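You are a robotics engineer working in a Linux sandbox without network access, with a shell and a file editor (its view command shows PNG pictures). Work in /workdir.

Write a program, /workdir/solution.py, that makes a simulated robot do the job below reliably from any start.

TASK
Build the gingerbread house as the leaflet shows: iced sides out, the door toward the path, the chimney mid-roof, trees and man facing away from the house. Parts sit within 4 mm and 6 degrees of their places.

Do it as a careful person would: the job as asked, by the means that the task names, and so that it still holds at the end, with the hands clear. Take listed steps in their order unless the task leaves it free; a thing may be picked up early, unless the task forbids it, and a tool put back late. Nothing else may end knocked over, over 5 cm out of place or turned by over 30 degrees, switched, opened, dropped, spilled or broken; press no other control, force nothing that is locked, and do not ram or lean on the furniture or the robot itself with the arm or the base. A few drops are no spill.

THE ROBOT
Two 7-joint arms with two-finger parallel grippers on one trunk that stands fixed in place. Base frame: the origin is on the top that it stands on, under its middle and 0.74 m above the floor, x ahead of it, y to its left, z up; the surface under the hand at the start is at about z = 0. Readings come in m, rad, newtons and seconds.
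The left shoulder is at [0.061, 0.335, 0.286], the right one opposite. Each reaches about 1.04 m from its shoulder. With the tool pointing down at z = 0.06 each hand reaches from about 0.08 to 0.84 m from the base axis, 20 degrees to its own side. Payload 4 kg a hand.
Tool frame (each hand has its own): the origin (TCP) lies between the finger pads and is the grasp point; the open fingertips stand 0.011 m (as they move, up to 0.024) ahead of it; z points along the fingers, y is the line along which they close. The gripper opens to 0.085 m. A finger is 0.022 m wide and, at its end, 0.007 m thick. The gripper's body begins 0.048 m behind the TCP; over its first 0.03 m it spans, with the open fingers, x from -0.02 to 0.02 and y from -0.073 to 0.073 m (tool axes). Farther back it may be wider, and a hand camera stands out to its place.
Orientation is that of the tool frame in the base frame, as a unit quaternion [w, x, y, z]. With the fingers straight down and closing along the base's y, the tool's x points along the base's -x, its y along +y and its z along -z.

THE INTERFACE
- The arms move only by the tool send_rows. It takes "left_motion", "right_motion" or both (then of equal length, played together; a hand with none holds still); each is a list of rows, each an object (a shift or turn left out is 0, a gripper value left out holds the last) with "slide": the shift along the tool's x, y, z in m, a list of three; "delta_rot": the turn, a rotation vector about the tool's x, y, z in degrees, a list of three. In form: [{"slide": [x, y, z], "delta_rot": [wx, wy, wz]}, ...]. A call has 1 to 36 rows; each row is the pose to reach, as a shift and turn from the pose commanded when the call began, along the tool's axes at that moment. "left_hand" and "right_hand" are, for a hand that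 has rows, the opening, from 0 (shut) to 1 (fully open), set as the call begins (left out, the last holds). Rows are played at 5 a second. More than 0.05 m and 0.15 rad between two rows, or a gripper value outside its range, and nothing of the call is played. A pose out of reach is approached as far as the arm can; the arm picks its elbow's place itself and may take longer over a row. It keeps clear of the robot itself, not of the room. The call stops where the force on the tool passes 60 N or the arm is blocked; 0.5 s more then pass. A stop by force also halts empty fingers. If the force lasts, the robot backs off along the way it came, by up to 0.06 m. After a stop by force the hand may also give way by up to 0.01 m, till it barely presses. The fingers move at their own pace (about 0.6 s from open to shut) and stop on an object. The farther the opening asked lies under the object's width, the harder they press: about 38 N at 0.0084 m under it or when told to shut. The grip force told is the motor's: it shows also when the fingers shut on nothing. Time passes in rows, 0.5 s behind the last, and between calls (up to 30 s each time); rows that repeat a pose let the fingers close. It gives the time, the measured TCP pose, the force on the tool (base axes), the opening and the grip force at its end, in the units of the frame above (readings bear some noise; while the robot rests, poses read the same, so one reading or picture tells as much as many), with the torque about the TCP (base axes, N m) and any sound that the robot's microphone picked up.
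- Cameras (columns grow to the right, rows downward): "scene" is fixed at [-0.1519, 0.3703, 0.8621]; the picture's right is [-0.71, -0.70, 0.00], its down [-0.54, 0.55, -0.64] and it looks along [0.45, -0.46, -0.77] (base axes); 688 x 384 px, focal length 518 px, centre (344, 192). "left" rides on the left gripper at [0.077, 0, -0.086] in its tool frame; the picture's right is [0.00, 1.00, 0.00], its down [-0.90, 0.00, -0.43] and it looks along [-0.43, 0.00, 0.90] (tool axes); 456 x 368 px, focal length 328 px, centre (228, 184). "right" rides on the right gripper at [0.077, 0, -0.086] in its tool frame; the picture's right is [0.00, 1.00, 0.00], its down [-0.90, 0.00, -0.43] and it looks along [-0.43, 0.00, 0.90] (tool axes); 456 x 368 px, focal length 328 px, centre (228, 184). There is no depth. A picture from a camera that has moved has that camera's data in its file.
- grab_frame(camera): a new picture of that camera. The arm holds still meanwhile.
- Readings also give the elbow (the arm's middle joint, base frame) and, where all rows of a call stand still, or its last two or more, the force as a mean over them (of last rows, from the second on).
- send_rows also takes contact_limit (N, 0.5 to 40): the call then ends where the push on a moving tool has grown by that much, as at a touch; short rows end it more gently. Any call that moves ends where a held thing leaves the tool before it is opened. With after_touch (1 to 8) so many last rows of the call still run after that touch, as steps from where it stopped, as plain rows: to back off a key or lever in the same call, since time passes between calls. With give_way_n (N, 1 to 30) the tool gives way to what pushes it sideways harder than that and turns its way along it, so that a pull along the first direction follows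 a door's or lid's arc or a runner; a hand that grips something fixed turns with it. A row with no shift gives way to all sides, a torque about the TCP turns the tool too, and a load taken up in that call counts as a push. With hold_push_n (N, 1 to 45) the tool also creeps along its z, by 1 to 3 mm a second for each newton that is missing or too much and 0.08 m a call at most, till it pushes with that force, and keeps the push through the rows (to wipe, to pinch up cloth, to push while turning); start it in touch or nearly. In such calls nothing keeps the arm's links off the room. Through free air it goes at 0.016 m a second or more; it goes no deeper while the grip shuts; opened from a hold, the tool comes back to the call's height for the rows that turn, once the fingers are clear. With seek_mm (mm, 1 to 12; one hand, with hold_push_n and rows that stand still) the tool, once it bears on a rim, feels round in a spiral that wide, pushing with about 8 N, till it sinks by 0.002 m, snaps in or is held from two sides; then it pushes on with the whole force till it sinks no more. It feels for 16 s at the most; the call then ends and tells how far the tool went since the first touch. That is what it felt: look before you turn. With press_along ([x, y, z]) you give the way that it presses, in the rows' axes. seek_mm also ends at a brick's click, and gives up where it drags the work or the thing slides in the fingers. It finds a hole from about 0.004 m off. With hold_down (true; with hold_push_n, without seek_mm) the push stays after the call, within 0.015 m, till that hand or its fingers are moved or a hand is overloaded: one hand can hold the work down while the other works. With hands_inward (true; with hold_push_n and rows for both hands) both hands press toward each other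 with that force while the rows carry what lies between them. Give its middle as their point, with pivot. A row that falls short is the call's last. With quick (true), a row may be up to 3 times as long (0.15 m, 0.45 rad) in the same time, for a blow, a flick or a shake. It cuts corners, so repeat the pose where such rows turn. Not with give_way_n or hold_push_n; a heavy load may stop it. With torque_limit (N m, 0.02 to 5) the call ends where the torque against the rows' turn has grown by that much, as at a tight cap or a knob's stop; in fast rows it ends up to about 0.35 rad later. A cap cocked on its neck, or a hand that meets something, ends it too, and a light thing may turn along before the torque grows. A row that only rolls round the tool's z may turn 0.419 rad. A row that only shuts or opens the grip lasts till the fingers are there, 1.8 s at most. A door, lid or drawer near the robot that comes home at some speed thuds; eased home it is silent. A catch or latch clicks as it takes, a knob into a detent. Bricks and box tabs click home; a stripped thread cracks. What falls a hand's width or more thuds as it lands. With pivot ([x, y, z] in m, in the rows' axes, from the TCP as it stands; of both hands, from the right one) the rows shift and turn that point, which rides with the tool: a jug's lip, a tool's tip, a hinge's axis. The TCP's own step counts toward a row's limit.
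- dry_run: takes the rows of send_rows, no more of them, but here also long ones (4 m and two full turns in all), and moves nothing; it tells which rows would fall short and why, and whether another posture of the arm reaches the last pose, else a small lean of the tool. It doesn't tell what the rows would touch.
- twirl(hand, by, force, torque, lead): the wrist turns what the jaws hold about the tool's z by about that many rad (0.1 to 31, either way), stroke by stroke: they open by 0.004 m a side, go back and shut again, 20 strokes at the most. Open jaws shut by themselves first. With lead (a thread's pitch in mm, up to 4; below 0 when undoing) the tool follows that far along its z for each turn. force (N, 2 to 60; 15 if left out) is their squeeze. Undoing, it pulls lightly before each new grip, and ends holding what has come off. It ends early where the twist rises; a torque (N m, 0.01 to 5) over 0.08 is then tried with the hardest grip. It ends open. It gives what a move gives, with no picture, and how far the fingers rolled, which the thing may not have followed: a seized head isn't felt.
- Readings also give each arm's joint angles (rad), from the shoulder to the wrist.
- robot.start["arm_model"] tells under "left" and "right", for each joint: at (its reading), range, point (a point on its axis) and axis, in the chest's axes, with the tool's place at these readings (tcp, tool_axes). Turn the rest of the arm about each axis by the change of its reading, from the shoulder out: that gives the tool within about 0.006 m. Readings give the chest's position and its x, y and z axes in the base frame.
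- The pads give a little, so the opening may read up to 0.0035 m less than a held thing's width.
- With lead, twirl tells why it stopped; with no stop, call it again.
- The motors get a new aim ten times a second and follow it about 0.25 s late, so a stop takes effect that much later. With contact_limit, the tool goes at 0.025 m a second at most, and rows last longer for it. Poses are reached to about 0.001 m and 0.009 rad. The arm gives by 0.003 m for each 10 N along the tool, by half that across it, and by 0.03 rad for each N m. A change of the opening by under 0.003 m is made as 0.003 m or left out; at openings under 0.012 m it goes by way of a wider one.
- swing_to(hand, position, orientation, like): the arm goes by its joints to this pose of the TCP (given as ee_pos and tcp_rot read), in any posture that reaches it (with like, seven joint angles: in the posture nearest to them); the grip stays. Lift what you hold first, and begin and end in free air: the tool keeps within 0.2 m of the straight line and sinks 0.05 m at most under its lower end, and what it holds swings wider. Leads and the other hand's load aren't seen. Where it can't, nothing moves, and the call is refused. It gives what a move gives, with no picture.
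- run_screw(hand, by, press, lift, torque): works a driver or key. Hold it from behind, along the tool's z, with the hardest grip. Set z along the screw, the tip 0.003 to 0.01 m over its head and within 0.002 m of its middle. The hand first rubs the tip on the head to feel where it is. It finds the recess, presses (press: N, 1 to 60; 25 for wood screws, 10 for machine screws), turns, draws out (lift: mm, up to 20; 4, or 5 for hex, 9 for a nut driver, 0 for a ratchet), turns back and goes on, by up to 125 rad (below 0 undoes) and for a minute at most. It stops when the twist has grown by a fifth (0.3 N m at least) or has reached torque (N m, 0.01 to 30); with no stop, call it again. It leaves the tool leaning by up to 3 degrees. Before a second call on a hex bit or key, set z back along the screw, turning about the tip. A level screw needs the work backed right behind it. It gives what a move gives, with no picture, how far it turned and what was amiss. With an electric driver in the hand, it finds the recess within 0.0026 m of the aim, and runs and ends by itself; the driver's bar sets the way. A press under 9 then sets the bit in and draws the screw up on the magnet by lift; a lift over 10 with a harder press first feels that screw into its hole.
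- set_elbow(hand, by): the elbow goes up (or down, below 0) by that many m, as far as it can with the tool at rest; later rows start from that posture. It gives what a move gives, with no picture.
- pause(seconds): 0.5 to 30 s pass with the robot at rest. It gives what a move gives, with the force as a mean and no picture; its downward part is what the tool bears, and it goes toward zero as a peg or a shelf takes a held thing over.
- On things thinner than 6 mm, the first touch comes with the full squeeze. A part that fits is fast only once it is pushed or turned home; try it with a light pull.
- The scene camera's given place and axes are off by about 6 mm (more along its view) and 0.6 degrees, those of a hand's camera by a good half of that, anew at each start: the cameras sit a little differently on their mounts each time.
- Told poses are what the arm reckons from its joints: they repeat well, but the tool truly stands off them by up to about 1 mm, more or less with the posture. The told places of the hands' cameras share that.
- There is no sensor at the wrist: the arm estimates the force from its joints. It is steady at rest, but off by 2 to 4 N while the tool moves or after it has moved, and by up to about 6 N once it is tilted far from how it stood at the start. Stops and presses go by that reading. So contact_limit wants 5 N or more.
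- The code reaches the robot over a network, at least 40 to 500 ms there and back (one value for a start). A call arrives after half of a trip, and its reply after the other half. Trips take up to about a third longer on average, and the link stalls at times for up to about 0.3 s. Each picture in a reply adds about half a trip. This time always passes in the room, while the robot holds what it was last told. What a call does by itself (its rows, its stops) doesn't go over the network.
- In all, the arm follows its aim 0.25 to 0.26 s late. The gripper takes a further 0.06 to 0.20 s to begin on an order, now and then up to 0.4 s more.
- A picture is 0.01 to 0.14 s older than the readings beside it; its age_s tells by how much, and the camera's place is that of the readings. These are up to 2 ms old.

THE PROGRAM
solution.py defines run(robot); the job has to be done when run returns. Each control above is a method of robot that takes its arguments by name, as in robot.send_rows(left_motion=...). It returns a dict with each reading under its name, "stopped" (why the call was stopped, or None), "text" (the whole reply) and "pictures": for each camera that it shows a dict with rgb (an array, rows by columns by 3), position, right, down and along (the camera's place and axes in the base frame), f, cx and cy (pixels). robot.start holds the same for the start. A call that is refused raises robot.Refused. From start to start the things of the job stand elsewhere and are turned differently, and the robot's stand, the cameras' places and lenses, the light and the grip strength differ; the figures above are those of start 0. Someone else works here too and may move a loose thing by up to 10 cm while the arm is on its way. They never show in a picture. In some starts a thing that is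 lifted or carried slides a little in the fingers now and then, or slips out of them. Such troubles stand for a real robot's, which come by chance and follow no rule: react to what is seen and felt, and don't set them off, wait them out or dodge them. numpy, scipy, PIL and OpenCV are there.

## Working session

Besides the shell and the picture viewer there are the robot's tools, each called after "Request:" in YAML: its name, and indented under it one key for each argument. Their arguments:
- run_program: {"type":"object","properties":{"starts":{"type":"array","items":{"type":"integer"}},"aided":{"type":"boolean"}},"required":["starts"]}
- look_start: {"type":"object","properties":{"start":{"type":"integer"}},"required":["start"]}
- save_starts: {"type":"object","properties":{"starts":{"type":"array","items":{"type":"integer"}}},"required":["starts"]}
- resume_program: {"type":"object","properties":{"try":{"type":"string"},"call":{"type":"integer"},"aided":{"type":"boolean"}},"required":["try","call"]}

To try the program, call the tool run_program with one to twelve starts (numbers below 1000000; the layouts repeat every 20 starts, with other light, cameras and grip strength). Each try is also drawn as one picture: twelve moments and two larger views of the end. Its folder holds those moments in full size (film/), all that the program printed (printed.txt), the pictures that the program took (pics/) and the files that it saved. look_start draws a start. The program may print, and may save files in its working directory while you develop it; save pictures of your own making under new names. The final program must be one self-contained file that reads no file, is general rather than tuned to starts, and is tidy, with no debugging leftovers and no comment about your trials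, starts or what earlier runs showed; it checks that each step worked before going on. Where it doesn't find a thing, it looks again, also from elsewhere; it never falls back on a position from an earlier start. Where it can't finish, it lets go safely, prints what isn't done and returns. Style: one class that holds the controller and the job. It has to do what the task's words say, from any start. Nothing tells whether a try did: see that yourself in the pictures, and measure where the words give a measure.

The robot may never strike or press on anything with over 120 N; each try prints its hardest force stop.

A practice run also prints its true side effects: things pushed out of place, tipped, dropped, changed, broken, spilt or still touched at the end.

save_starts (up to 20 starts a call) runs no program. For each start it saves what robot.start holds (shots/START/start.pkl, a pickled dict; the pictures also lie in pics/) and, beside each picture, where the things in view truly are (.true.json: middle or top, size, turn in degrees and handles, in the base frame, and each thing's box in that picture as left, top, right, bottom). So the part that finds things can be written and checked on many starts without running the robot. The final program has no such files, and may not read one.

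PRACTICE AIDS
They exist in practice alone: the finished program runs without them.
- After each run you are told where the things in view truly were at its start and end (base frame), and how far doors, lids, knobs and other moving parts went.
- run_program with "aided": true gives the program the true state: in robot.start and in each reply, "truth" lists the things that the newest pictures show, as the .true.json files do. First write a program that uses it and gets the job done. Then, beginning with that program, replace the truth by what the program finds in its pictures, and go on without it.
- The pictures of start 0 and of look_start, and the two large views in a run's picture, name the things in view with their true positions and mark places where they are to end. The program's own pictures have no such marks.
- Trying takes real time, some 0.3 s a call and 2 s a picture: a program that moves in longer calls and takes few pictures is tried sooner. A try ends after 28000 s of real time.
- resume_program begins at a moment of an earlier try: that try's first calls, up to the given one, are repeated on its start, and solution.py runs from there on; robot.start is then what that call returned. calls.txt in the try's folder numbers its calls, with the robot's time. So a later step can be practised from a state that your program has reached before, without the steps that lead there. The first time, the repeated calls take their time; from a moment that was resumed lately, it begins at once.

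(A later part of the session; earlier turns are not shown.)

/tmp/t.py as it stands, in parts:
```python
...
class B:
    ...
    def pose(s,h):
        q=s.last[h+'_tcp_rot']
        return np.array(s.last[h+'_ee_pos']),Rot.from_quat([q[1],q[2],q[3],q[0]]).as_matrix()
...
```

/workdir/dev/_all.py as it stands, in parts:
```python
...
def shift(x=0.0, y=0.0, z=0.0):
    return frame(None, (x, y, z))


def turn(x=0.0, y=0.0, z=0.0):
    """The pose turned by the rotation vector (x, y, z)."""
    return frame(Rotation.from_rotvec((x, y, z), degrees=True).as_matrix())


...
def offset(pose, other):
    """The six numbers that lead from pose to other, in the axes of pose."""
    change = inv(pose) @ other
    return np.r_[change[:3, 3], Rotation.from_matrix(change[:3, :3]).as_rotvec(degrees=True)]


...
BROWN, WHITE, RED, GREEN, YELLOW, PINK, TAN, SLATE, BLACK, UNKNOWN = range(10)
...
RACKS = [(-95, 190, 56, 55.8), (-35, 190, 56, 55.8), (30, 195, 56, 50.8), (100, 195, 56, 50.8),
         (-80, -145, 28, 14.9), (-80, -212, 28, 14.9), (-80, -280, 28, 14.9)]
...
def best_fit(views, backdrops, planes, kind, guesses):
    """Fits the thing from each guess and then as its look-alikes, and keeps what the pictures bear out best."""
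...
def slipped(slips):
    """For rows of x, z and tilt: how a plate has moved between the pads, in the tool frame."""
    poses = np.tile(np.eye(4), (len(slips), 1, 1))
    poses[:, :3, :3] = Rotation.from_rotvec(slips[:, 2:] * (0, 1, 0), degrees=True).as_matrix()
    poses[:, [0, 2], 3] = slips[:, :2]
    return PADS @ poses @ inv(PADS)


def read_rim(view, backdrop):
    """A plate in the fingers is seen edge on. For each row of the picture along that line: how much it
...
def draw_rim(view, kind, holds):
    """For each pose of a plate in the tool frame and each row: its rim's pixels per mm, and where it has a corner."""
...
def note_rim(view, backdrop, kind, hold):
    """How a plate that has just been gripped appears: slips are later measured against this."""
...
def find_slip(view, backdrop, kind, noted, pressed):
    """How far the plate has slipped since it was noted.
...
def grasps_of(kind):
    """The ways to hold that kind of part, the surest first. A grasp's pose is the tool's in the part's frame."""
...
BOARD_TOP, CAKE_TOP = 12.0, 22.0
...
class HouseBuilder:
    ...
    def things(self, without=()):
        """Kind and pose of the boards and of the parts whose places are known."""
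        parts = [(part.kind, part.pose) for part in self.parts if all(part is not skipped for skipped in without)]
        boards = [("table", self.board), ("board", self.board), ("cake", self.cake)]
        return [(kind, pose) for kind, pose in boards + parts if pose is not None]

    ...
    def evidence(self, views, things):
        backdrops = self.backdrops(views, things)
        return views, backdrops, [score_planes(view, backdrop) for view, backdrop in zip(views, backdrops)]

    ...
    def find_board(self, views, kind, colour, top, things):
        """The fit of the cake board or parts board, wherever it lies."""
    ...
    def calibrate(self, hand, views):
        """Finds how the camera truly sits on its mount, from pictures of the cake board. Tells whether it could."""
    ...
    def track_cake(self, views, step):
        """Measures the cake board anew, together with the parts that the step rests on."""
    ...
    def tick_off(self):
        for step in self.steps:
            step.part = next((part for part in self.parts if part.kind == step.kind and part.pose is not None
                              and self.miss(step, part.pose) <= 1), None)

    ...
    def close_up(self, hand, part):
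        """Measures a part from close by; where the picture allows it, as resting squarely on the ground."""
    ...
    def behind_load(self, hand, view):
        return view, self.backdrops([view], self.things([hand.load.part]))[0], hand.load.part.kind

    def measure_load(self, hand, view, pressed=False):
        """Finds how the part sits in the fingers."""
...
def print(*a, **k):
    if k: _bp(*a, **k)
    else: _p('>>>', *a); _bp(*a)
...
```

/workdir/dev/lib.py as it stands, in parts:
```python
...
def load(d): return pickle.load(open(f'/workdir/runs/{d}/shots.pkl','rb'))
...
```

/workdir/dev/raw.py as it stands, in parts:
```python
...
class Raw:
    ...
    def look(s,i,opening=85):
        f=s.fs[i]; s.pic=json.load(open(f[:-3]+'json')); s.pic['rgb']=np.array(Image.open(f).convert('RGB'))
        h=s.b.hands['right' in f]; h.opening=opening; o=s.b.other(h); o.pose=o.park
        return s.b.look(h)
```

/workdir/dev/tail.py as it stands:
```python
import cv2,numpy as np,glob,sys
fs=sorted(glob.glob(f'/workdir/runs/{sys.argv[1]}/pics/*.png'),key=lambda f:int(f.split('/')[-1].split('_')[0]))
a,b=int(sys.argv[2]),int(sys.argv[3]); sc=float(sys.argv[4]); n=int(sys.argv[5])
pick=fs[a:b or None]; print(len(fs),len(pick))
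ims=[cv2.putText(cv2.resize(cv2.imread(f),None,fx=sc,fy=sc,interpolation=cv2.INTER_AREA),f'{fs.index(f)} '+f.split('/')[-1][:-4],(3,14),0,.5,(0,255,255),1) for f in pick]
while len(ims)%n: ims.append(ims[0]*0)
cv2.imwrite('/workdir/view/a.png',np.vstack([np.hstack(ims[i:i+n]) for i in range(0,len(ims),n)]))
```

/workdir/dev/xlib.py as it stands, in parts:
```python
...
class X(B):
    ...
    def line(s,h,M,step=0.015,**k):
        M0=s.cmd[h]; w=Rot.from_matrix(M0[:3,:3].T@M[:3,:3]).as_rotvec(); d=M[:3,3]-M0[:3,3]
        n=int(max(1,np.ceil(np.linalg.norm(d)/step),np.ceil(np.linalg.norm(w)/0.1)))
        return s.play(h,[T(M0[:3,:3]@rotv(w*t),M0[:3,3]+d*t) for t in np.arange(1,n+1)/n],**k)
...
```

```bash
cd /workdir && cat src/b_shapes.py; cat src/c_render.py
```

```text
# ---------------------------------------------------------------- shapes

BROWN, WHITE, RED, GREEN, YELLOW, PINK, TAN, SLATE, BLACK, UNKNOWN = range(10)


def loft(rings, colour):
    """The faces of a solid whose cross-sections are rings, each anticlockwise seen from the first."""
    rings = np.array(rings, float)
    sides = [np.array([a[i], b[i], b[i + 1], a[i + 1]])
             for a, b in zip(rings, rings[1:]) for i in range(-1, len(a) - 1)]
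    return [(corners, colour) for corners in [rings[0], rings[-1][::-1]] + sides]


def at_depth(outline, y):
    return np.insert(np.array(outline, float), 1, y, axis=1)


def prism(outline, colour=BROWN, front=-3.0, back=3.0):
    return loft([at_depth(outline, front), at_depth(outline, back)], colour)


def mirrored(half):
    return list(half) + [(-x, z) for x, z in half[::-1] if x]


def rectangle(x0, x1, z0, z1):
    return [(x0, z0), (x1, z0), (x1, z1), (x0, z1)]


def arc(x, z, radius, start=0.0, end=330.0, count=12):
    angles = np.radians(np.linspace(start, end, count))
    return list(np.c_[x + radius * np.cos(angles), z + radius * np.sin(angles)])


def block(x0, x1, y0, y1, z0, z1, colour):
    return prism(rectangle(x0, x1, z0, z1), colour, y0, y1)


def icing(outline, colour, y=-3.5):
    return [(at_depth(outline, y), colour)]


def piping(line, width=1.9):
    """A white line of icing through these points."""
    line = np.array(line, float)
    side = np.gradient(line, axis=0) @ [[0, -1], [1, 0]]
    side *= width / 2 / norm(side, axis=1, keepdims=True)
    return icing(np.r_[line + side, (line - side)[::-1]], WHITE)


def candy(x, z, radius, colour, y=-3.0):
    return loft([at_depth(arc(x, z, radius * r), y - radius * h) for r, h in ((.5, .6), (.9, .3), (1, 0))], colour)


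def placed(pose, faces):
    return [(moved(pose, corners), colour) for corners, colour in faces]


def window(x, z, half):
    panes = [icing(rectangle(x + a, x + a + half - 2, z + b, z + b + half - 2), YELLOW, -4.0)[0]
             for a, b in product((1 - half, 1), repeat=2)]
    return icing(rectangle(x - half - 1, x + half + 1, z - half - 1, z + half + 1), WHITE) + panes


def wall_faces():
    faces = prism(mirrored([(54.8, 0), (54.8, 62.4), (45.6, 62.4), (43.6, 58.4), (43.6, 31.3),
                            (36.4, 31.3), (36.4, 58.4), (34.4, 62.4)]))
    for x in range(-24, 25, 12):
        faces += candy(x, 17.3, 2.3, GREEN if x % 24 else RED)
    return faces + window(-16, 35.3, 9.8) + window(16, 35.3, 9.8)


def gable_faces(door):
    faces = prism(mirrored([(32.3, 0), (34.3, 4), (34.3, 32.5), (41.6, 32.5), (41.6, 4), (43.6, 0), (49.7, 0),
                            (49.7, 52), (59.9, 63.9), (56.6, 67.5), (53, 65.3), (47.8, 59.5), (0, 99.6)]))
    faces += piping([(39, 59), (0, 89)], 3) + piping([(0, 89), (-39, 59)], 3)
    if not door:
        return faces + window(0, 45.3, 13.6)
    return (faces + icing([(-13.7, 10), (13.7, 10)] + arc(0, 36, 13.7, 0, 180, 7), WHITE)
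            + icing([(-11.7, 10), (11.7, 10)] + arc(0, 36, 11.7, 0, 180, 7), RED, -4.0)
            + icing(arc(0, 68.5, 8.3), GREEN) + icing(arc(0, 68.5, 5.4), BROWN, -4.0))


def roof_faces():
    faces = prism(mirrored([(33.5, 0.3), (35, 4), (35, 10.7), (44.7, 10.7), (44.7, 4), (46.2, 0.3),
                            (57.5, 0.3), (57.5, 71.7)]))
    faces += loft([at_depth(arc(0, 34, r), y) for r, y in ((7.1, -16.6), (9.4, -12.5), (9.8, -3))], RED)
    for side in (-1, 1):
        faces += candy(32 * side, 60, 3.3, GREEN) + candy(48 * side, 60, 3.3, YELLOW)
    along = np.linspace(0, 1, 7)
    for z, x in product((23, 37, 51), range(-54, 54, 18)):
        faces += piping(np.c_[x + 18 * along, z - 8.3 * np.sin(np.pi * along)])
    return faces


def chimney_faces():
    faces = prism(mirrored([(0, 12.3), (14.7, 0), (14.7, 39.5)]), BROWN, -11.9, 11.9)
    stripes = [icing(rectangle(-13, 13, z - 1.3, z + 1.3), WHITE, -12.4)[0] for z in (21.3, 31.3)]
    return faces + stripes + placed(turn(z=180), stripes) + block(-15.3, 15.3, -12.5, 12.5, 39.5, 42.3, WHITE)


def tree_faces():
    return (prism(mirrored([(14, 0), (14, 12), (19.7, 12), (10.4, 30), (15.6, 30), (6, 46), (10.5, 46), (0, 65.3)]))
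            + icing(mirrored([(17.5, 13.5), (8.6, 31.2), (13.4, 31.8), (4.6, 47), (8.8, 47.5), (0, 62.5)]), GREEN))


def man_faces():
    faces = prism(mirrored([(14, 0), (14, 12), (13, 16), (7.9, 28.4), (7.9, 34), (16.5, 33.3), (19.4, 36.6), (17.5, 41),
                            (5.2, 44.6), *arc(0, 51.7, 8.3, -30, 60, 4), (0, 60)]))
    for z in (26.8, 32.8, 38.8):
        faces += candy(0, z, 1.9, RED)
    for line in ([(0, 12.6), (0, 21)], [(14.4, 34.7), (14.4, 40.6)], [(-14.4, 34.7), (-14.4, 40.6)],
                 [(-4, 50), (0, 48), (4, 50)]):
        faces += piping(line)
    return faces


def slot_faces(pose, length, stop, colour):
    """Two rails of that length for a plate to stand between, with a stop at either end."""
    def rail(near, half):
        return prism([(near, 0), (near + 5.8, 0), (near + 5.8, 6), (near + 2.9, 8.6), (near, 6)], colour, -half, half)

    half = placed(turn(z=90), rail(3.75, length / 2)) + rail(stop, 7)
    return placed(pose, half + placed(turn(z=180), half))


SLOTS = {"wall": [shift(38, 30) @ turn(z=90), shift(-38, 30) @ turn(z=-90)],
         "tree": [shift(-72, -52), shift(72, -52)], "man": [shift(30, -82)]}
PATH = {RED: [(3, -24), (-3, -63)], YELLOW: [(-3, -37)], GREEN: [(3, -50)]}


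def cake_faces():
    edge = ((97.5, 0), (99.5, 2), (99.5, 8), (97.5, 10))
    faces = placed(turn(x=-90), loft([at_depth(rectangle(-h, h, -h, h), y) for h, y in edge], WHITE))
    for kind, slots in SLOTS.items():
        for slot in slots:
            faces += slot_faces(slot, *((56, 55.8) if kind == "wall" else (28, 14.9)), PINK)
    for colour, spots in PATH.items():
        for x, y in spots:
            faces += placed(turn(x=-90), candy(x, y, 4.8, colour, 0))
    return faces


RACKS = [(-95, 190, 56, 55.8), (-35, 190, 56, 55.8), (30, 195, 56, 50.8), (100, 195, 56, 50.8),
         (-80, -145, 28, 14.9), (-80, -212, 28, 14.9), (-80, -280, 28, 14.9)]


def board_faces():
    faces = block(-149, 149, -329, 329, -12, 0, TAN)
    faces += placed(turn(x=-90), icing(rectangle(-142, 142, -322, 322), SLATE, -0.2))
    for x, y, length, stop in RACKS:
        faces += slot_faces(shift(x, y) @ turn(z=90), length, stop, TAN)
    return faces


def table_faces():
    """The bare top around the parts board, in that board's frame."""
    return placed(turn(x=-90), icing(rectangle(-400, 195, -400, 400), WHITE, 12))


def make_shape(faces):
    """Faces with their normals, and points along their edges with the two normals that meet there."""
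    normals = np.array([np.cross(corners, np.roll(corners, -1, axis=0)).sum(axis=0) for corners, _ in faces])
    normals /= norm(normals, axis=1, keepdims=True)
    edges = {}
    for (corners, _), normal in zip(faces, normals):
        for ends in zip(corners, np.roll(corners, -1, axis=0)):
            edges.setdefault(frozenset(tuple(end.round(2)) for end in ends), list(ends)).append(normal)
    marks = []
    for a, b, *meeting in edges.values():
        count = int(np.ceil(norm(b - a) / 3))
        marks += [(a + (b - a) * (i + 0.5) / count, (b - a) / norm(b - a), meeting[0], meeting[-1],
                   np.full(3, norm(b - a) / count)) for i in range(count)]
    marks = np.array(marks)
    corners = np.concatenate([corners for corners, _ in faces])
    return SimpleNamespace(faces=faces, normals=normals, colours=np.array([colour for _, colour in faces]),
                           corners=corners, first=np.cumsum([0] + [len(c) for c, _ in faces]),
                           middle=(corners.min(axis=0) + corners.max(axis=0)) / 2, edge_points=marks[:, 0],
                           edge_ways=marks[:, 1], edge_normals=marks[:, 2:4], edge_lengths=marks[:, 4, 0])


def hand_solids(opening):
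    """The hand in the tool frame as convex solids, each a list of faces."""
    a, tip = opening / 2, fingertip(opening)
    y, z = (np.interp(opening, (6, 20, 45, 85), each) for each in ((55, 58, 61, 62), (-64, -67.5, -75, -87)))
    finger = [(11, rectangle(a, a + 7.5, tip - 38, tip)),
              (7.5, [(a + 7, tip - 40), (a + 15, tip - 40), (a + 13.5, tip - 9), (a + 7, tip - 5)]),
              (19, [(7, -80), (21, -80), (a + 15, tip - 46), (a + 13, tip - 38), (a + 1, tip - 38)]),
              (14, [(a + 7, tip - 52), (a + 31, tip - 58), (a + 32.5, tip - 48), (a + 28, tip - 43.5),
                    (a + 7, tip - 37)]),
              (14, [(28, -92), (y + 3, z - 8), (y + 8, z + 1), (a + 32.5, tip - 48), (a + 20, tip - 52)])]
    body = [(-20, 20, -42, 42, -100, -50), (-38, 38, -38, 38, -140, -100), (-56, -30, -16, 16, -124, -84),
            (30, 100, -13, 13, -125, -84), (-46, 75, -46, 46, -170, -138), (-46, 46, -46, 46, -330, -170)]
    return ([placed(turn(z=side), prism(outline, BLACK, -half, half)) for half, outline in finger for side in (90, -90)]
            + [block(*box, BLACK) for box in body])


def fingertip(opening):
    """How far the fingertips stand ahead of the grasp point."""
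    return np.sqrt(57.2 ** 2 - (opening / 2 - 4.9) ** 2) - 32.7

# ---------------------------------------------------------------- drawing what a camera should see


def project(view, points):
    """Pixels of points that are given in the camera's axes."""
    return points[..., :2] / np.maximum(points[..., 2:], 1.0) * view.focal + view.centre


def blank(size):
    """A drawing holds, for each pixel, the inverse depth and a value: mostly the colour."""
    return SimpleNamespace(near=np.zeros(size, np.float32), value=np.full(size, UNKNOWN, np.int16))


def copied(drawing):
    return SimpleNamespace(near=drawing.near.copy(), value=drawing.value.copy())


def cut_at_lens(corners):
    kept = []
    for a, b in zip(corners, np.roll(corners, -1, axis=0)):
        if a[2] >= 10:
            kept.append(a)
        if (a[2] >= 10) != (b[2] >= 10):
            kept.append(a + (b - a) * (10 - a[2]) / (b[2] - a[2]))
    return np.array(kept)


def draw(drawing, view, shape, pose, values=None):
    """Adds the shape at that pose to the drawing, behind what is nearer."""
    seen = inv(view.pose) @ pose
    points, normals = moved(seen, shape.corners), shape.normals @ seen[:3, :3].T
    first = shape.first[:-1]
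    reach = (normals * points[first]).sum(axis=1)
    height, width = drawing.near.shape
    for i in np.flatnonzero((reach < -0.01) & (np.maximum.reduceat(points[:, 2], first) > 10)):
        corners = points[first[i]:shape.first[i + 1]]
        if corners[:, 2].min() < 10:
            corners = cut_at_lens(corners)
        pixels = project(view, corners)
        x0, y0 = np.maximum(pixels.min(axis=0), 0).astype(int)
        x1, y1 = np.minimum(pixels.max(axis=0) + 2, (width, height)).astype(int)
        if x0 >= x1 or y0 >= y1:
            continue
        inside = np.zeros((y1 - y0, x1 - x0), np.uint8)
        cv2.fillPoly(inside, [np.round((pixels - (x0, y0)) * 16).astype(np.int32)], 1, shift=4)
        a, b, c = normals[i] / reach[i] / (view.focal, view.focal, 1)
        near = a * (np.arange(x0, x1) - view.centre[0]) + b * (np.arange(y0, y1) - view.centre[1])[:, None] + c
        near = near.clip(1 / corners[:, 2].max(), 1 / corners[:, 2].min())
        front = (inside > 0) & (near > drawing.near[y0:y1, x0:x1])
        drawing.near[y0:y1, x0:x1][front] = near[front]
        drawing.value[y0:y1, x0:x1][front] = (shape.colours if values is None else values)[i]
    return drawing


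def with_skin(shape, spacing):
    """The shape with points spread over its surface, each with its normal, colour and area."""
    far, half = 1e4, int(np.abs(shape.corners - shape.middle).max() / spacing) + 2
    points, owners = [], []
    for side in SIDES:
        view = SimpleNamespace(pose=shift(*shape.middle) @ side @ shift(z=-far), focal=far / spacing,
                               centre=np.array([half, half]))
        drawing = draw(blank((2 * half, 2 * half)), view, shape, np.eye(4), np.arange(len(shape.faces)))
        rows, columns = np.nonzero(drawing.near)
        rays = np.c_[(np.c_[columns, rows] - half) / view.focal, np.ones(len(rows))]
        points.append(moved(view.pose, rays / drawing.near[rows, columns, None]))
        owners.append(drawing.value[rows, columns])
    owners = np.concatenate(owners)
    shape.skin = np.concatenate(points).clip(shape.corners.min(axis=0), shape.corners.max(axis=0))
    shape.skin_normals, shape.skin_colours = shape.normals[owners], shape.colours[owners]
    shape.skin_areas = spacing ** 2 / np.abs(shape.skin_normals).sum(axis=1)
    shape.cloud = np.r_[shape.edge_points, shape.skin[::5]]
    return shape


@lru_cache
def shape_of(kind):
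    faces = {"wall": wall_faces, "door gable": lambda: gable_faces(True), "window gable": lambda: gable_faces(False),
             "roof": roof_faces, "chimney": chimney_faces, "tree": tree_faces, "man": man_faces,
             "cake": cake_faces, "board": board_faces, "table": table_faces}[kind]()
    return with_skin(make_shape(faces), {"cake": 2.5, "board": 3.5, "table": 20}.get(kind, 1.5))


@lru_cache
def hand_shape(opening):
    solids = hand_solids(opening)
    shape = make_shape([face for solid in solids for face in solid])
    shape.solids = np.cumsum([0] + [len(solid) for solid in solids[:-1]])
    shape.cloud = np.r_[np.unique(shape.corners, axis=0), shape.edge_points[::3]]
    return shape
```

```bash
cd /workdir && grep -n "" runs/044_start247/calls.txt | sed -n '445,500p' | cut -c1-220
```

```text
445:445 843.0 s grab_frame
446:446 846.1 s send_rows
447:447 846.1 s grab_frame
448:448 849.0 s send_rows
449:449 849.0 s grab_frame
450:450 851.9 s send_rows
451:451 853.6 s send_rows
452:452 858.2 s send_rows
453:453 858.3 s grab_frame
454:454 862.0 s send_rows
455:455 862.0 s grab_frame
456:456 866.9 s send_rows
457:457 869.2 s send_rows
458:458 871.1 s set_elbow
459:459 871.2 s grab_frame
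460:460 873.5 s send_rows
461:461 873.6 s grab_frame
462:462 876.4 s send_rows
463:463 876.5 s grab_frame
464:464 879.3 s send_rows
465:465 879.4 s grab_frame
466:466 895.8 s send_rows
467:467 895.9 s grab_frame
468:468 899.5 s send_rows
469:469 899.6 s grab_frame
470:470 904.5 s send_rows
471:471 906.8 s send_rows
472:472 906.9 s grab_frame
473:473 911.3 s send_rows
474:474 911.4 s grab_frame
475:475 915.0 s send_rows
476:476 915.1 s grab_frame
477:477 919.9 s send_rows
478:478 922.3 s send_rows
479:479 922.4 s grab_frame
480:480 924.7 s send_rows
481:481 924.7 s grab_frame
482:482 927.8 s send_rows
483:483 927.9 s grab_frame
484:484 930.7 s send_rows
485:485 930.8 s grab_frame
486:486 933.8 s send_rows
487:487 937.9 s send_rows
488:488 938.0 s grab_frame
489:489 941.6 s send_rows
490:490 941.7 s grab_frame
491:491 946.6 s send_rows
492:492 948.9 s send_rows
493:493 950.7 s set_elbow
494:494 950.8 s grab_frame
495:495 952.9 s send_rows
496:496 953.0 s grab_frame
497:497 956.0 s send_rows
498:498 956.1 s grab_frame
499:499 959.0 s send_rows
500:500 959.0 s grab_frame
```

```bash
cd /workdir && python dev/tail.py 044_start247 131 143 0.9 4
```

```text
168 12
```

View /workdir/view/a.png

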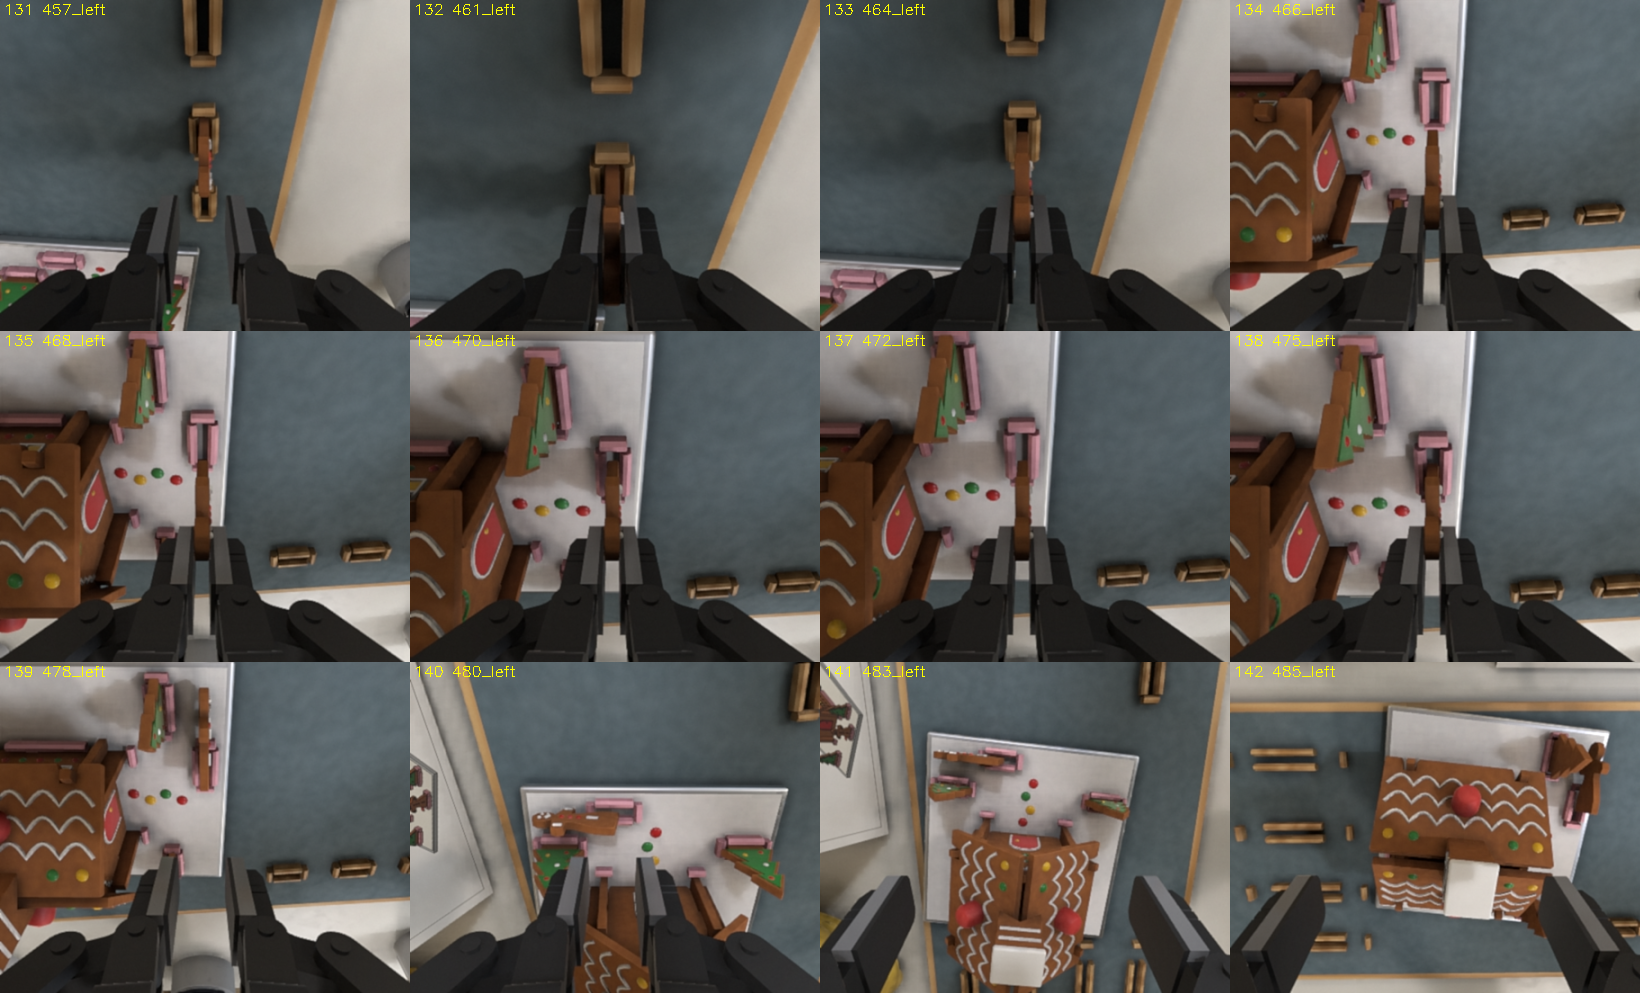

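```bash
cd /workdir && cat dev/rp.py; cat src/e_arms.py | sed -n 60,149p; cat dev/wrap.py
```

```text
from dev.lib import *
from PIL import Image
import json
class Run:
    def __init__(s,name):
        s.d=f'/workdir/runs/{name}'; s.L=pickle.load(open(s.d+'/looks.pkl','rb'))
        s.files=sorted([f for f in glob.glob(s.d+'/pics/*.png') if not f.split('/')[-1].startswith('000_')],key=lambda f:int(f.split('/')[-1].split('_')[0]))
        s.files=s.files[len(s.files)-len(s.L):]
        assert len(s.files)==len(s.L),(len(s.files),len(s.L))
        s.mount={};s.tint={}
        for l in s.L:
            if l['tint'] is not None: s.mount[l['cam']]=l['mount']; s.tint[l['cam']]=l['tint']
    def view(s,i,mount=None):
        l=s.L[i]; raw=np.array(Image.open(s.files[i]).convert('RGB')); w=white_of(raw); c=l['cam']
        rgb=(raw/(s.tint[c]*w.mean())).astype(np.float32)
        return SimpleNamespace(pose=l['tool']@CAMERA@(s.mount[c] if mount is None else mount),tool=l['tool'],focal=327.9,rgb=rgb,shares=colour_shares(rgb),centre=np.array([227.5,183.5]),tint=w/w.mean(),raw=raw,
            hands=[(hand_shape(round(o)),P) for o,P in l['hands']],opening=l['hands'][c=='right'][0],cam=c)
    def builder(s,i=None):
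        start=pickle.load(open('/workdir/shots/0/start.pkl','rb')); b=HouseBuilder(SimpleNamespace(start=start))
        if i is not None:
            for k,P in s.L[i]['things']:
                if k=='table': continue
                if k in BOARDS: setattr(b,k,P)
                else: next(p for p in b.parts if p.kind==k and p.pose is None).pose=P
            if b.cake is not None: b.tick_off()
        return b
    def truth(s,idx): return truths([dict(truth=s.L[i]['truth']) for i in idx])
def six(P): return None if P is None else offset(np.eye(4),P)
def bgr(v): return v.raw[...,::-1].copy()
    joints = (joints + np.pi) % (2 * np.pi) - np.pi
    spare = np.minimum(joints - arm.limits[:, 0], arm.limits[:, 1] - joints)
    strain = 0.3 * joints[:, 2] ** 2 + 0.1 * joints[:, 4] ** 2 + 20 * ((0.35 - spare).clip(0) ** 2).sum(axis=1)
    strain[(spare.min(axis=1) < 0.05) | (np.abs(error).max(axis=1) > 1)] = np.inf
    return strain.min(), joints[strain.argmin()]


def hand_gap(pose, opening, cloud):
    """How far the hand at that pose keeps from the points at least, up to 25 mm; below 0 where they are inside it."""
    shape, points = hand_shape(round(opening)), moved(inv(pose), cloud)
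    points = points[(points[:, 2] < 50) & (np.abs(points[:, 0] - 20) < 105) & (np.abs(points[:, 1]) < 100)]
    heights = shape.normals @ points.T - (shape.normals * shape.corners[shape.first[:-1]]).sum(axis=1)[:, None]
    return np.maximum.reduceat(heights, shape.solids).min(initial=25)


@lru_cache
def grasps_of(kind):
    """The ways to hold that kind of part, the surest first. A grasp's pose is the tool's in the part's frame."""
    shape, grasps = shape_of(kind), []
    x, y, z = np.eye(3)

    def add(tip, way, closing, width, cost, hold, spare=14):
        for side in (closing, -closing):
            pose = frame(np.c_[np.cross(side, way), side, way], tip - fingertip(width) * way)
            opening = min(width + spare, 85)
            if hold in ("knob", "edge") or hand_gap(pose, opening, shape.cloud) > 3:
                grasps.append(SimpleNamespace(pose=pose, width=width, opening=opening, cost=cost, hold=hold,
                                              shut=width - {"face": 1.3, "edge": 3.5}.get(hold, 2.8)))

    def pinch(closing, width, angles, sides, depths, cost, hold):
        """Grasps across the closing axis that come in from the top, turned by each angle about that axis."""
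        faces = shape.skin[np.abs(shape.skin_normals @ closing) > 0.99]
        for angle, side, depth in product(angles, sides, depths):
            way = turn(*angle * closing)[:3, :3] @ -z
            along, across = faces @ way, (faces - shape.middle * z) @ np.cross(closing, way) - side
            lane = np.abs(across) < 11
            if lane.sum() < 40:
                continue
            reach = along[lane].min() + depth
            covered = (lane & (along < reach) & (along > reach - 22)).sum() * 1.5 ** 2 / 2
            tip = way * reach + np.cross(closing, way) * (side + (shape.middle * z) @ np.cross(closing, way))
            if covered > 9 * min(depth, 22) and not (kind == "roof" and norm(tip - (0, 0, 34)) < 22):
                shallow = 0.6 * ((depths[0] - depth) / 12) ** 2
                add(tip, way, closing, width, cost + abs(angle) / 40 + abs(side) / 25 + shallow, hold)

    angles = sorted({*range(-150, 181, 30), -45, -15, 15, 45})
    if kind == "chimney":
        pinch(y, 23.8, angles, [0], (23, 16), 0, "body")
        pinch(x, 29.4, angles, [0], (23, 16), 0.5, "body")
        return sorted(grasps, key=lambda grasp: grasp.cost)
    if kind == "roof":
        for angle in range(0, 180, 30):
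            add(np.array([0, -4.5, 34]), y, turn(y=angle)[:3, :3] @ z, 18.6, np.sin(np.radians(angle)), "knob")
    pinch(y, 5.8, angles, [0] if kind in ("tree", "man") else (0, -15, 15, -30, 30), (40, 33, 26, 16),
          4 if kind == "roof" else 0, "face")
    rims = {"wall": [((at, 0, 31.2), z, 62.4) for at in (0, -21, 21, -44, 44)],
            "roof": [((at, 0, 36), z, 71.4) for at in (0, -21, 21, -46, 46)],
            "tree": [((0, 0, 12), x, 39.4), ((0, 0, 34), x, 31.2), ((0, 0, 32.6), z, 65.3)],
            "man": [((0, 0, 6), x, 28), ((0, 0, 36.6), x, 38.8), ((0, 0, 30), z, 60)]}
    for middle, closing, width in rims.get(kind, [((at, 0, 33.8), z, 67.6) for at in (-49, 49)]):
        for way, (depth, cost), spare in product((y, -y), ((7, 4), (1.5, 4.5), (-0.3, 6.5)), (14, 7)):
            add(middle + depth * way, way, closing, width, cost + abs(middle[0]) / 50 + (spare < 14), "edge", spare)
    return sorted(grasps, key=lambda grasp: grasp.cost)


def grasps_on(part):
    """The grasps of its kind and, if it lies askew, those by its edges with the hand upright as well."""
    grasps = list(grasps_of(part.kind))
    for grasp in grasps_of(part.kind):
        down = -(part.pose @ grasp.pose)[2, :3]
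        if grasp.hold == "edge" and 0.92 < down[2] < 0.997:
            tip = shift(z=fingertip(grasp.width))
            upright = frame(Rotation.align_vectors(down, (0, 0, 1))[0].as_matrix())
            pose = grasp.pose @ tip @ upright @ shift(z=abs(down[1]) * grasp.width / 2) @ inv(tip)
            grasps.append(altered(grasp, pose=pose, cost=grasp.cost + 1))
    return sorted(grasps, key=lambda grasp: grasp.cost)


def fists_for(part, axes):
    """Grasps with shut fingers: behind the part to push it along the first axis, and on its top to drag it."""
    points = moved(part.pose, shape_of(part.kind).cloud)
    along, across, up = moved(inv(axes), points).T
    along, up = along[np.abs(across) < 9], up[np.abs(across) < 9]
    spots = [(along.min() - 17, up[along < along.min() + 4].min() + 2, "back", 0)]
    spots += [(x, up[np.abs(along - x) < 9].max(initial=0) + 2, "top", 3) for x in (0, along.max() - 12)]
    for (x, z, hold, cost), lean, spin in product(spots, (0, -20, 20, -40, 40), range(0, 360, 90)):
        corner = shift(11 * np.sign(lean), 0, -fingertip(0))
        tool = axes @ shift(x, 0, z) @ turn(z=spin) @ turn(y=lean) @ DOWN @ corner
        if hand_gap(tool, 0, points) > 1:
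            yield SimpleNamespace(pose=inv(part.pose) @ tool, width=0, opening=0, hold=hold, cost=cost + abs(lean) / 20)

# ================================================================ DEV ONLY
import pickle as _pk, sys as _sys, time as _tm, traceback as _tb
np.set_printoptions(precision=1, suppress=True, linewidth=220)
_D = SimpleNamespace(t=0, truth=None, looks=[], calls=0, b=None, out=None)
def _p(*a): print('[%6.1f c%d cpu%d]' % (_D.t, _D.calls, _tm.process_time()), *a, file=_D.out, flush=True)
class _Spy:
    def __init__(s, r): s.r = r; s.start = r.start; s.Refused = r.Refused
    def __getattr__(s, n):
        f = getattr(s.r, n)
        def g(**k):
            _D.calls += 1
            r = f(**k)
            _D.t = r.get('t', _D.t)
            if r.get('truth'): _D.truth = r['truth']
            if r.get('stopped'): _p('   STOP', r['stopped'][:110], [r[h + '_wrist_force'] for h in ('left', 'right') if h + '_motion' in k])
            _D.text = r.get('text')
            if n not in ('grab_frame', 'dry_run'):
                extra = [l for l in r['text'].split('\n') if not l.startswith(('left_', 'right_', 'left joints', 'right joints', 'chest', 't:', 'stopped'))]
                if extra: _p('   TEXT', extra)
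            return r
        return g
def _true(kind, pose):
    if not _D.truth or pose is None: return ''
    name = {'cake': 'cake board', 'board': 'parts board'}.get(kind, 'gingerbread ' + kind)
    mid = shape_of(kind).middle * (1, kind == 'roof', kind not in BOARDS); c = moved(pose, mid)
    ts = [t for t in _D.truth if t['name'] == name]
    if not ts: return 'no truth'
    t = min(ts, key=lambda t: norm(np.array(t['centre']) * 1000 - c))
    yaw = np.degrees(np.arctan2(pose[1, 0], pose[0, 0]))
    return 'ERR %s yaw %.1f/%s tilt %s' % (c - np.array(t['centre']) * 1000, yaw, t.get('yaw'), t.get('tilt'))
def _six(P): return None if P is None else offset(np.eye(4), P)
def _after(name, show):
    f = getattr(HouseBuilder, name)
    def g(s, *a, **k):
        r = f(s, *a, **k); show(s, r, *a); return r
    setattr(HouseBuilder, name, g)
def _before(name, show):
    f = getattr(HouseBuilder, name)
    def g(s, *a, **k):
        show(s, *a); return f(s, *a, **k)
    setattr(HouseBuilder, name, g)
def _look(s, v, hand):
    _D.looks.append(dict(call=_D.calls, cam=hand.name, pose=v.pose.copy(), tool=v.tool, tint=hand.tint, mount=hand.mount, truth=_D.truth, t=_D.t, by=_sys._getframe(2).f_code.co_name,
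                         hands=[(h.opening, h.pose) for h in s.hands], things=s.things(), grasp=vars(hand.grasp) if hasattr(hand, 'grasp') else None,
                         load=hand.load.part.kind if hand.load else None))
_after('look', _look)
_fit0 = fit
def fit(*a, **k):
    _D.fit = _fit0(*a, **k); return _D.fit
_fit_held0 = fit_held
def fit_held(*a):
    f = _fit_held0(*a); _D.sups.append(f.support); return f
_D.sups = []
_measure0 = HouseBuilder.measure_load
def _measure(s, hand, view, pressed=False):
    _D.sups = []; load = hand.load
    try: _measure0(s, hand, view, pressed)
    finally: _p('   held L%d' % (len(_D.looks) - 1), load.part.kind, offset(np.eye(4), load.pose @ hand.grasp.pose), load.rim.slip if load.rim else '', 'sup', *['%.2f' % x for x in _D.sups], 'w %.1f' % hand.opening, _true(load.part.kind, view.tool @ load.pose))
HouseBuilder.measure_load = _measure
_after('close_up', lambda s, r, hand, part: _p('   close', part.kind, _six(part.pose), _true(part.kind, part.pose)))
_after('in_reach', lambda s, r, hand, poses: r or _p('   NOT IN REACH', _D.text))
_after('find_board', lambda s, r, v, kind, *a: _p('find', kind, _six(r), 'sup %.2f' % _D.fit.support, _true(kind, r)))
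_after('calibrate', lambda s, r, hand, v: _p('calibrate', hand.name, r, 'sup %.2f' % _D.fit.support, _six(hand.mount), _true('cake', s.cake)))
def _track(s, views, step, *a):
    old = s.cake
    try: return _track0(s, views, step, *a)
    finally: _p('   cake', offset(old, s.cake), 'sup %.2f len %d' % (_D.fit.support, _D.fit.length), _true('cake', s.cake))
_track0 = HouseBuilder.track_cake; HouseBuilder.track_cake = _track
_after('refit', lambda s, f, part, v, sp: _p('   refit L%d' % (len(_D.looks) - 1), part.kind, offset(part.pose, f.pose), 'sup %.2f share %.2f len %d' % (f.support, f.share, f.length), _true(part.kind, f.pose)))
def _stock(s, r, v):
    for part in s.parts: _p('  part', part.kind, _six(part.pose), _true(part.kind, part.pose))
    _p('done', [int(bool(x.part)) for x in s.steps])
_after('take_stock', _stock)
_after('plan', lambda s, r, step: _p('PLAN', step.kind, _six(r.part.pose), r.hand.name, 'grasp', _six(r.grasp.pose), 'w', r.grasp.width, 'cost %.2f' % r.cost, 'two' if getattr(r, 'two_hands', 0) else '', '' if r.aside is None else 'PUSH %s %s' % (r.aside[:3, 3], r.grasp.hold)) if r else _p('PLAN none', step.kind))
_after('set_fingers', lambda s, r, hand, o: hand.squeeze > .5 and o > 0 and _p('   fingers', hand.name, 'ask %.1f w %.1f F %.1f' % (o, hand.opening, hand.squeeze)))
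_after('miss', lambda s, r, step, pose: _sys._getframe(2).f_code.co_name in ('seat', 'check') and _p('   miss', _sys._getframe(2).f_code.co_name, '%.2f' % r, offset(s.cake @ step.poses[0] @ shift(*shape_of(step.kind).middle), pose @ shift(*shape_of(step.kind).middle))))
_after('travel', lambda s, r, hand, t: _p('   joints', hand.name, t[:3, 3].round(), *['%.2f' % x for x in hand.joints], '|', *['%.2f' % x for x in posture(hand.arm, t)[1]]))
_after('park', lambda s, r, hand: _p('   parked', hand.name, *['%.2f' % x for x in hand.joints]))
_raise0 = HouseBuilder.raise_elbow
def _raise(s, hand):
    j, P, t = hand.joints, hand.pose, _D.t; _raise0(s, hand)
    if _D.t != t: _p('   elbow', hand.name, 'j3 %.2f -> %.2f in %.1f s' % (j[2], hand.joints[2], _D.t - t), offset(P, hand.pose))
HouseBuilder.raise_elbow = _raise
_before('put_back', lambda s, hand: _p('PUT BACK', hand.name))
_before('hand_over', lambda s, hand, step: _p('HAND OVER', hand.name))
_before('survey', lambda s: _p('SURVEY'))
def _print(*a): _p('>>>', *a); _sys.__stdout__.write(' '.join(map(str, a)) + '\n')
_bp = print
def print(*a, **k):
    if k: _bp(*a, **k)
    else: _p('>>>', *a); _bp(*a)
SETBACKS = 3
def _prelude(b): pass
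def run(robot):
    _D.out = open('log.txt', 'w')
    b = _D.b = HouseBuilder(_Spy(robot))
    try:
        _prelude(b); b.build()
    except Exception:
        _p(_tb.format_exc()); raise
    finally:
        _pk.dump(_D.looks, open('looks.pkl', 'wb')); _p('END')
```

```bash
cd /workdir && cat > t5.py <<'E'
from dev.raw import *
np.set_printoptions(precision=1,suppress=True,linewidth=200)
R=Raw('044_start247'); b=R.b; L=b.hands[0]
b.cake=shift(361,42,22)@turn(z=-6)
vs=[R.look(i) for i in (4,5,6)]
print(b.calibrate(L,vs),six(L.mount),six(b.cake),L.tint)
vs=[R.look(i) for i in (4,5,6,7,8,9)]
b.board=b.find_board(vs,'board',SLATE,BOARD_TOP,b.things()); print(six(b.board))
if b.board[0,0]<0: b.board=b.board@turn(z=180)
for st,p in zip(b.steps[:9],b.parts): p.pose=b.cake@st.poses[0]
b.tick_off()
man=b.parts[9]
v=R.look(131,20)
c=[b.board@shift(x,y)@turn(z=yaw) for x,y,_,_ in RACKS[4:] for yaw in (-90,90)]
ev=b.evidence([v],b.things()); f=best_fit(*ev,'man',c); print('man',six(f.pose),f.support)
man.pose=f.pose; b.close_up=HouseBuilder.close_up.__get__(b)
v=R.look(132,5)
g=min(grasps_of('man'),key=lambda g:norm(offset(man.pose@g.pose,v.tool))); print(offset(man.pose@g.pose,v.tool),six(g.pose),g.cost)
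pickle.dump((b.cake,b.board,man.pose,L.mount,L.tint,vars(g)),open('dev/s247.pkl','wb'))
E
./py t5.py
```

```text
True [ 0.8  1.8  5.8  0.2  0.2 -0.2] [360.7  41.   22.    0.    0.   -6.2] [1. 1. 1.]
[324.8  30.6  12.    0.    0.    0.4]
man [ 245.4 -181.6   10.8   -0.8    1.2   90.8] 0.7747197722606474
[ 1.   0.2 -1.4  0.2 -1.   0.5] [ -3.6   0.   43.4   0.  165.    0. ] 0.375
```

```bash
cd /workdir && cat > t6.py <<'E'
from dev.raw import *
import dev.lib as lib
np.set_printoptions(precision=1,suppress=True,linewidth=200)
R=Raw('044_start247'); b=R.b; L=b.hands[0]
b.cake,b.board,mp,L.mount,L.tint,g=pickle.load(open('dev/s247.pkl','rb')); g=SimpleNamespace(**g)
for st,p in zip(b.steps[:9],b.parts): p.pose=b.cake@st.poses[0]
b.tick_off(); man=b.parts[9]; man.pose=mp
L.grasp=g; L.squeeze=20
v=R.look(132,5); hold=inv(g.pose)
L.load=SimpleNamespace(part=man,source=mp,first=hold,pose=hold,rim=None)
L.load.rim=note_rim(*b.behind_load(L,v),hold); print(offset(hold,L.load.rim.hold),L.load.rim.thickness)
ims=[]
for i in range(132,139):
    v=R.look(i,5); seen=b.behind_load(L,v)
    s=find_slip(*seen,L.load.rim,i==138)
    b.measure_load(L,v,i==138)
    if i>133: b.track_cake([v],b.steps[9])
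    print(i,s,L.load.rim.slip,'man vs goal',offset(b.cake@b.steps[9].poses[0],man.pose),'tool',offset(b.cake@b.steps[9].poses[0],v.tool))
    rim=read_rim(v,seen[1])
    im=cv2.resize((v.rgb[60:300,188:268,::-1]*230).clip(0,255).astype(np.uint8),None,fx=4,fy=4,interpolation=cv2.INTER_CUBIC)
    for r in range(60,300):
        cv2.line(im,(0,(r-60)*4+2),(int(20+20*rim.brown[r]),(r-60)*4+2),(0,128,255),2)
        if rim.corner[r]>0: cv2.line(im,(50,(r-60)*4+4),(int(50+15*rim.corner[r]),(r-60)*4+4),(255,255,0),2)
    for k,(sl,col) in enumerate(((s,(0,255,0)),(np.array([4.5,18,0]),(255,0,255)))):
        sc,co=draw_rim(v,'man',slipped(sl[None])@L.load.rim.hold)
        for r in np.flatnonzero(co[0]): cv2.line(im,(230+k*40,(r-60)*4+4),(260+k*40,(r-60)*4+4),col,2)
    ims.append(im)
cv2.imwrite('view/a.png',np.hstack(ims[1:]))
E
./py t6.py
```

```text
[-0.6  0.  -0.1  0.   0.5  0. ] 5.798989645115522
132 [0. 0. 0.] [0. 0. 0.] man vs goal [-120.6 -152.4  -10.    -0.     0.3   96.5] tool [-120.  -155.7   33.4 -126.4  112.8   16.6]
133 [10. 22.  0.] [10. 22.  0.] man vs goal [-119.9 -156.8    5.    -0.1    0.2   96.5] tool [-119.9 -156.1   72.2 -126.4  112.9   16.6]
134 [ 5. 18.  0.] [ 5. 18.  0.] man vs goal [ -4.3   0.7  52.5  -0.8  -0.2 179.8] tool [  -1.4    0.6  114.6 -178.4    0.3   22.7]
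135 [ 5. 18.  0.] [ 5. 18.  0.] man vs goal [   1.2   -0.2   48.5    0.2   -0.3 -179.7] tool [  4.5   0.  110.6 178.3   0.4 -23.2]
136 [12.5 26.   0. ] [ 5. 18.  0.] man vs goal [   0.8   -0.1   15.     0.3   -0.6 -179.9] tool [  4.    0.4  77.  178.3   0.2 -23.2]
137 [ 5. 18.  0.] [ 5. 18.  0.] man vs goal [ -5.7  -0.5  23.6  -0.9  -0.4 179.7] tool [  -2.9   -0.8   85.6 -178.4    0.4   22.6]
138 [12.5 26.   0. ] [12.5 26.   0. ] man vs goal [   0.6    0.3    0.1    1.3    0.1 -179.9] tool [  -2.3    0.1   71.8 -178.6   -0.1   22.2]
```

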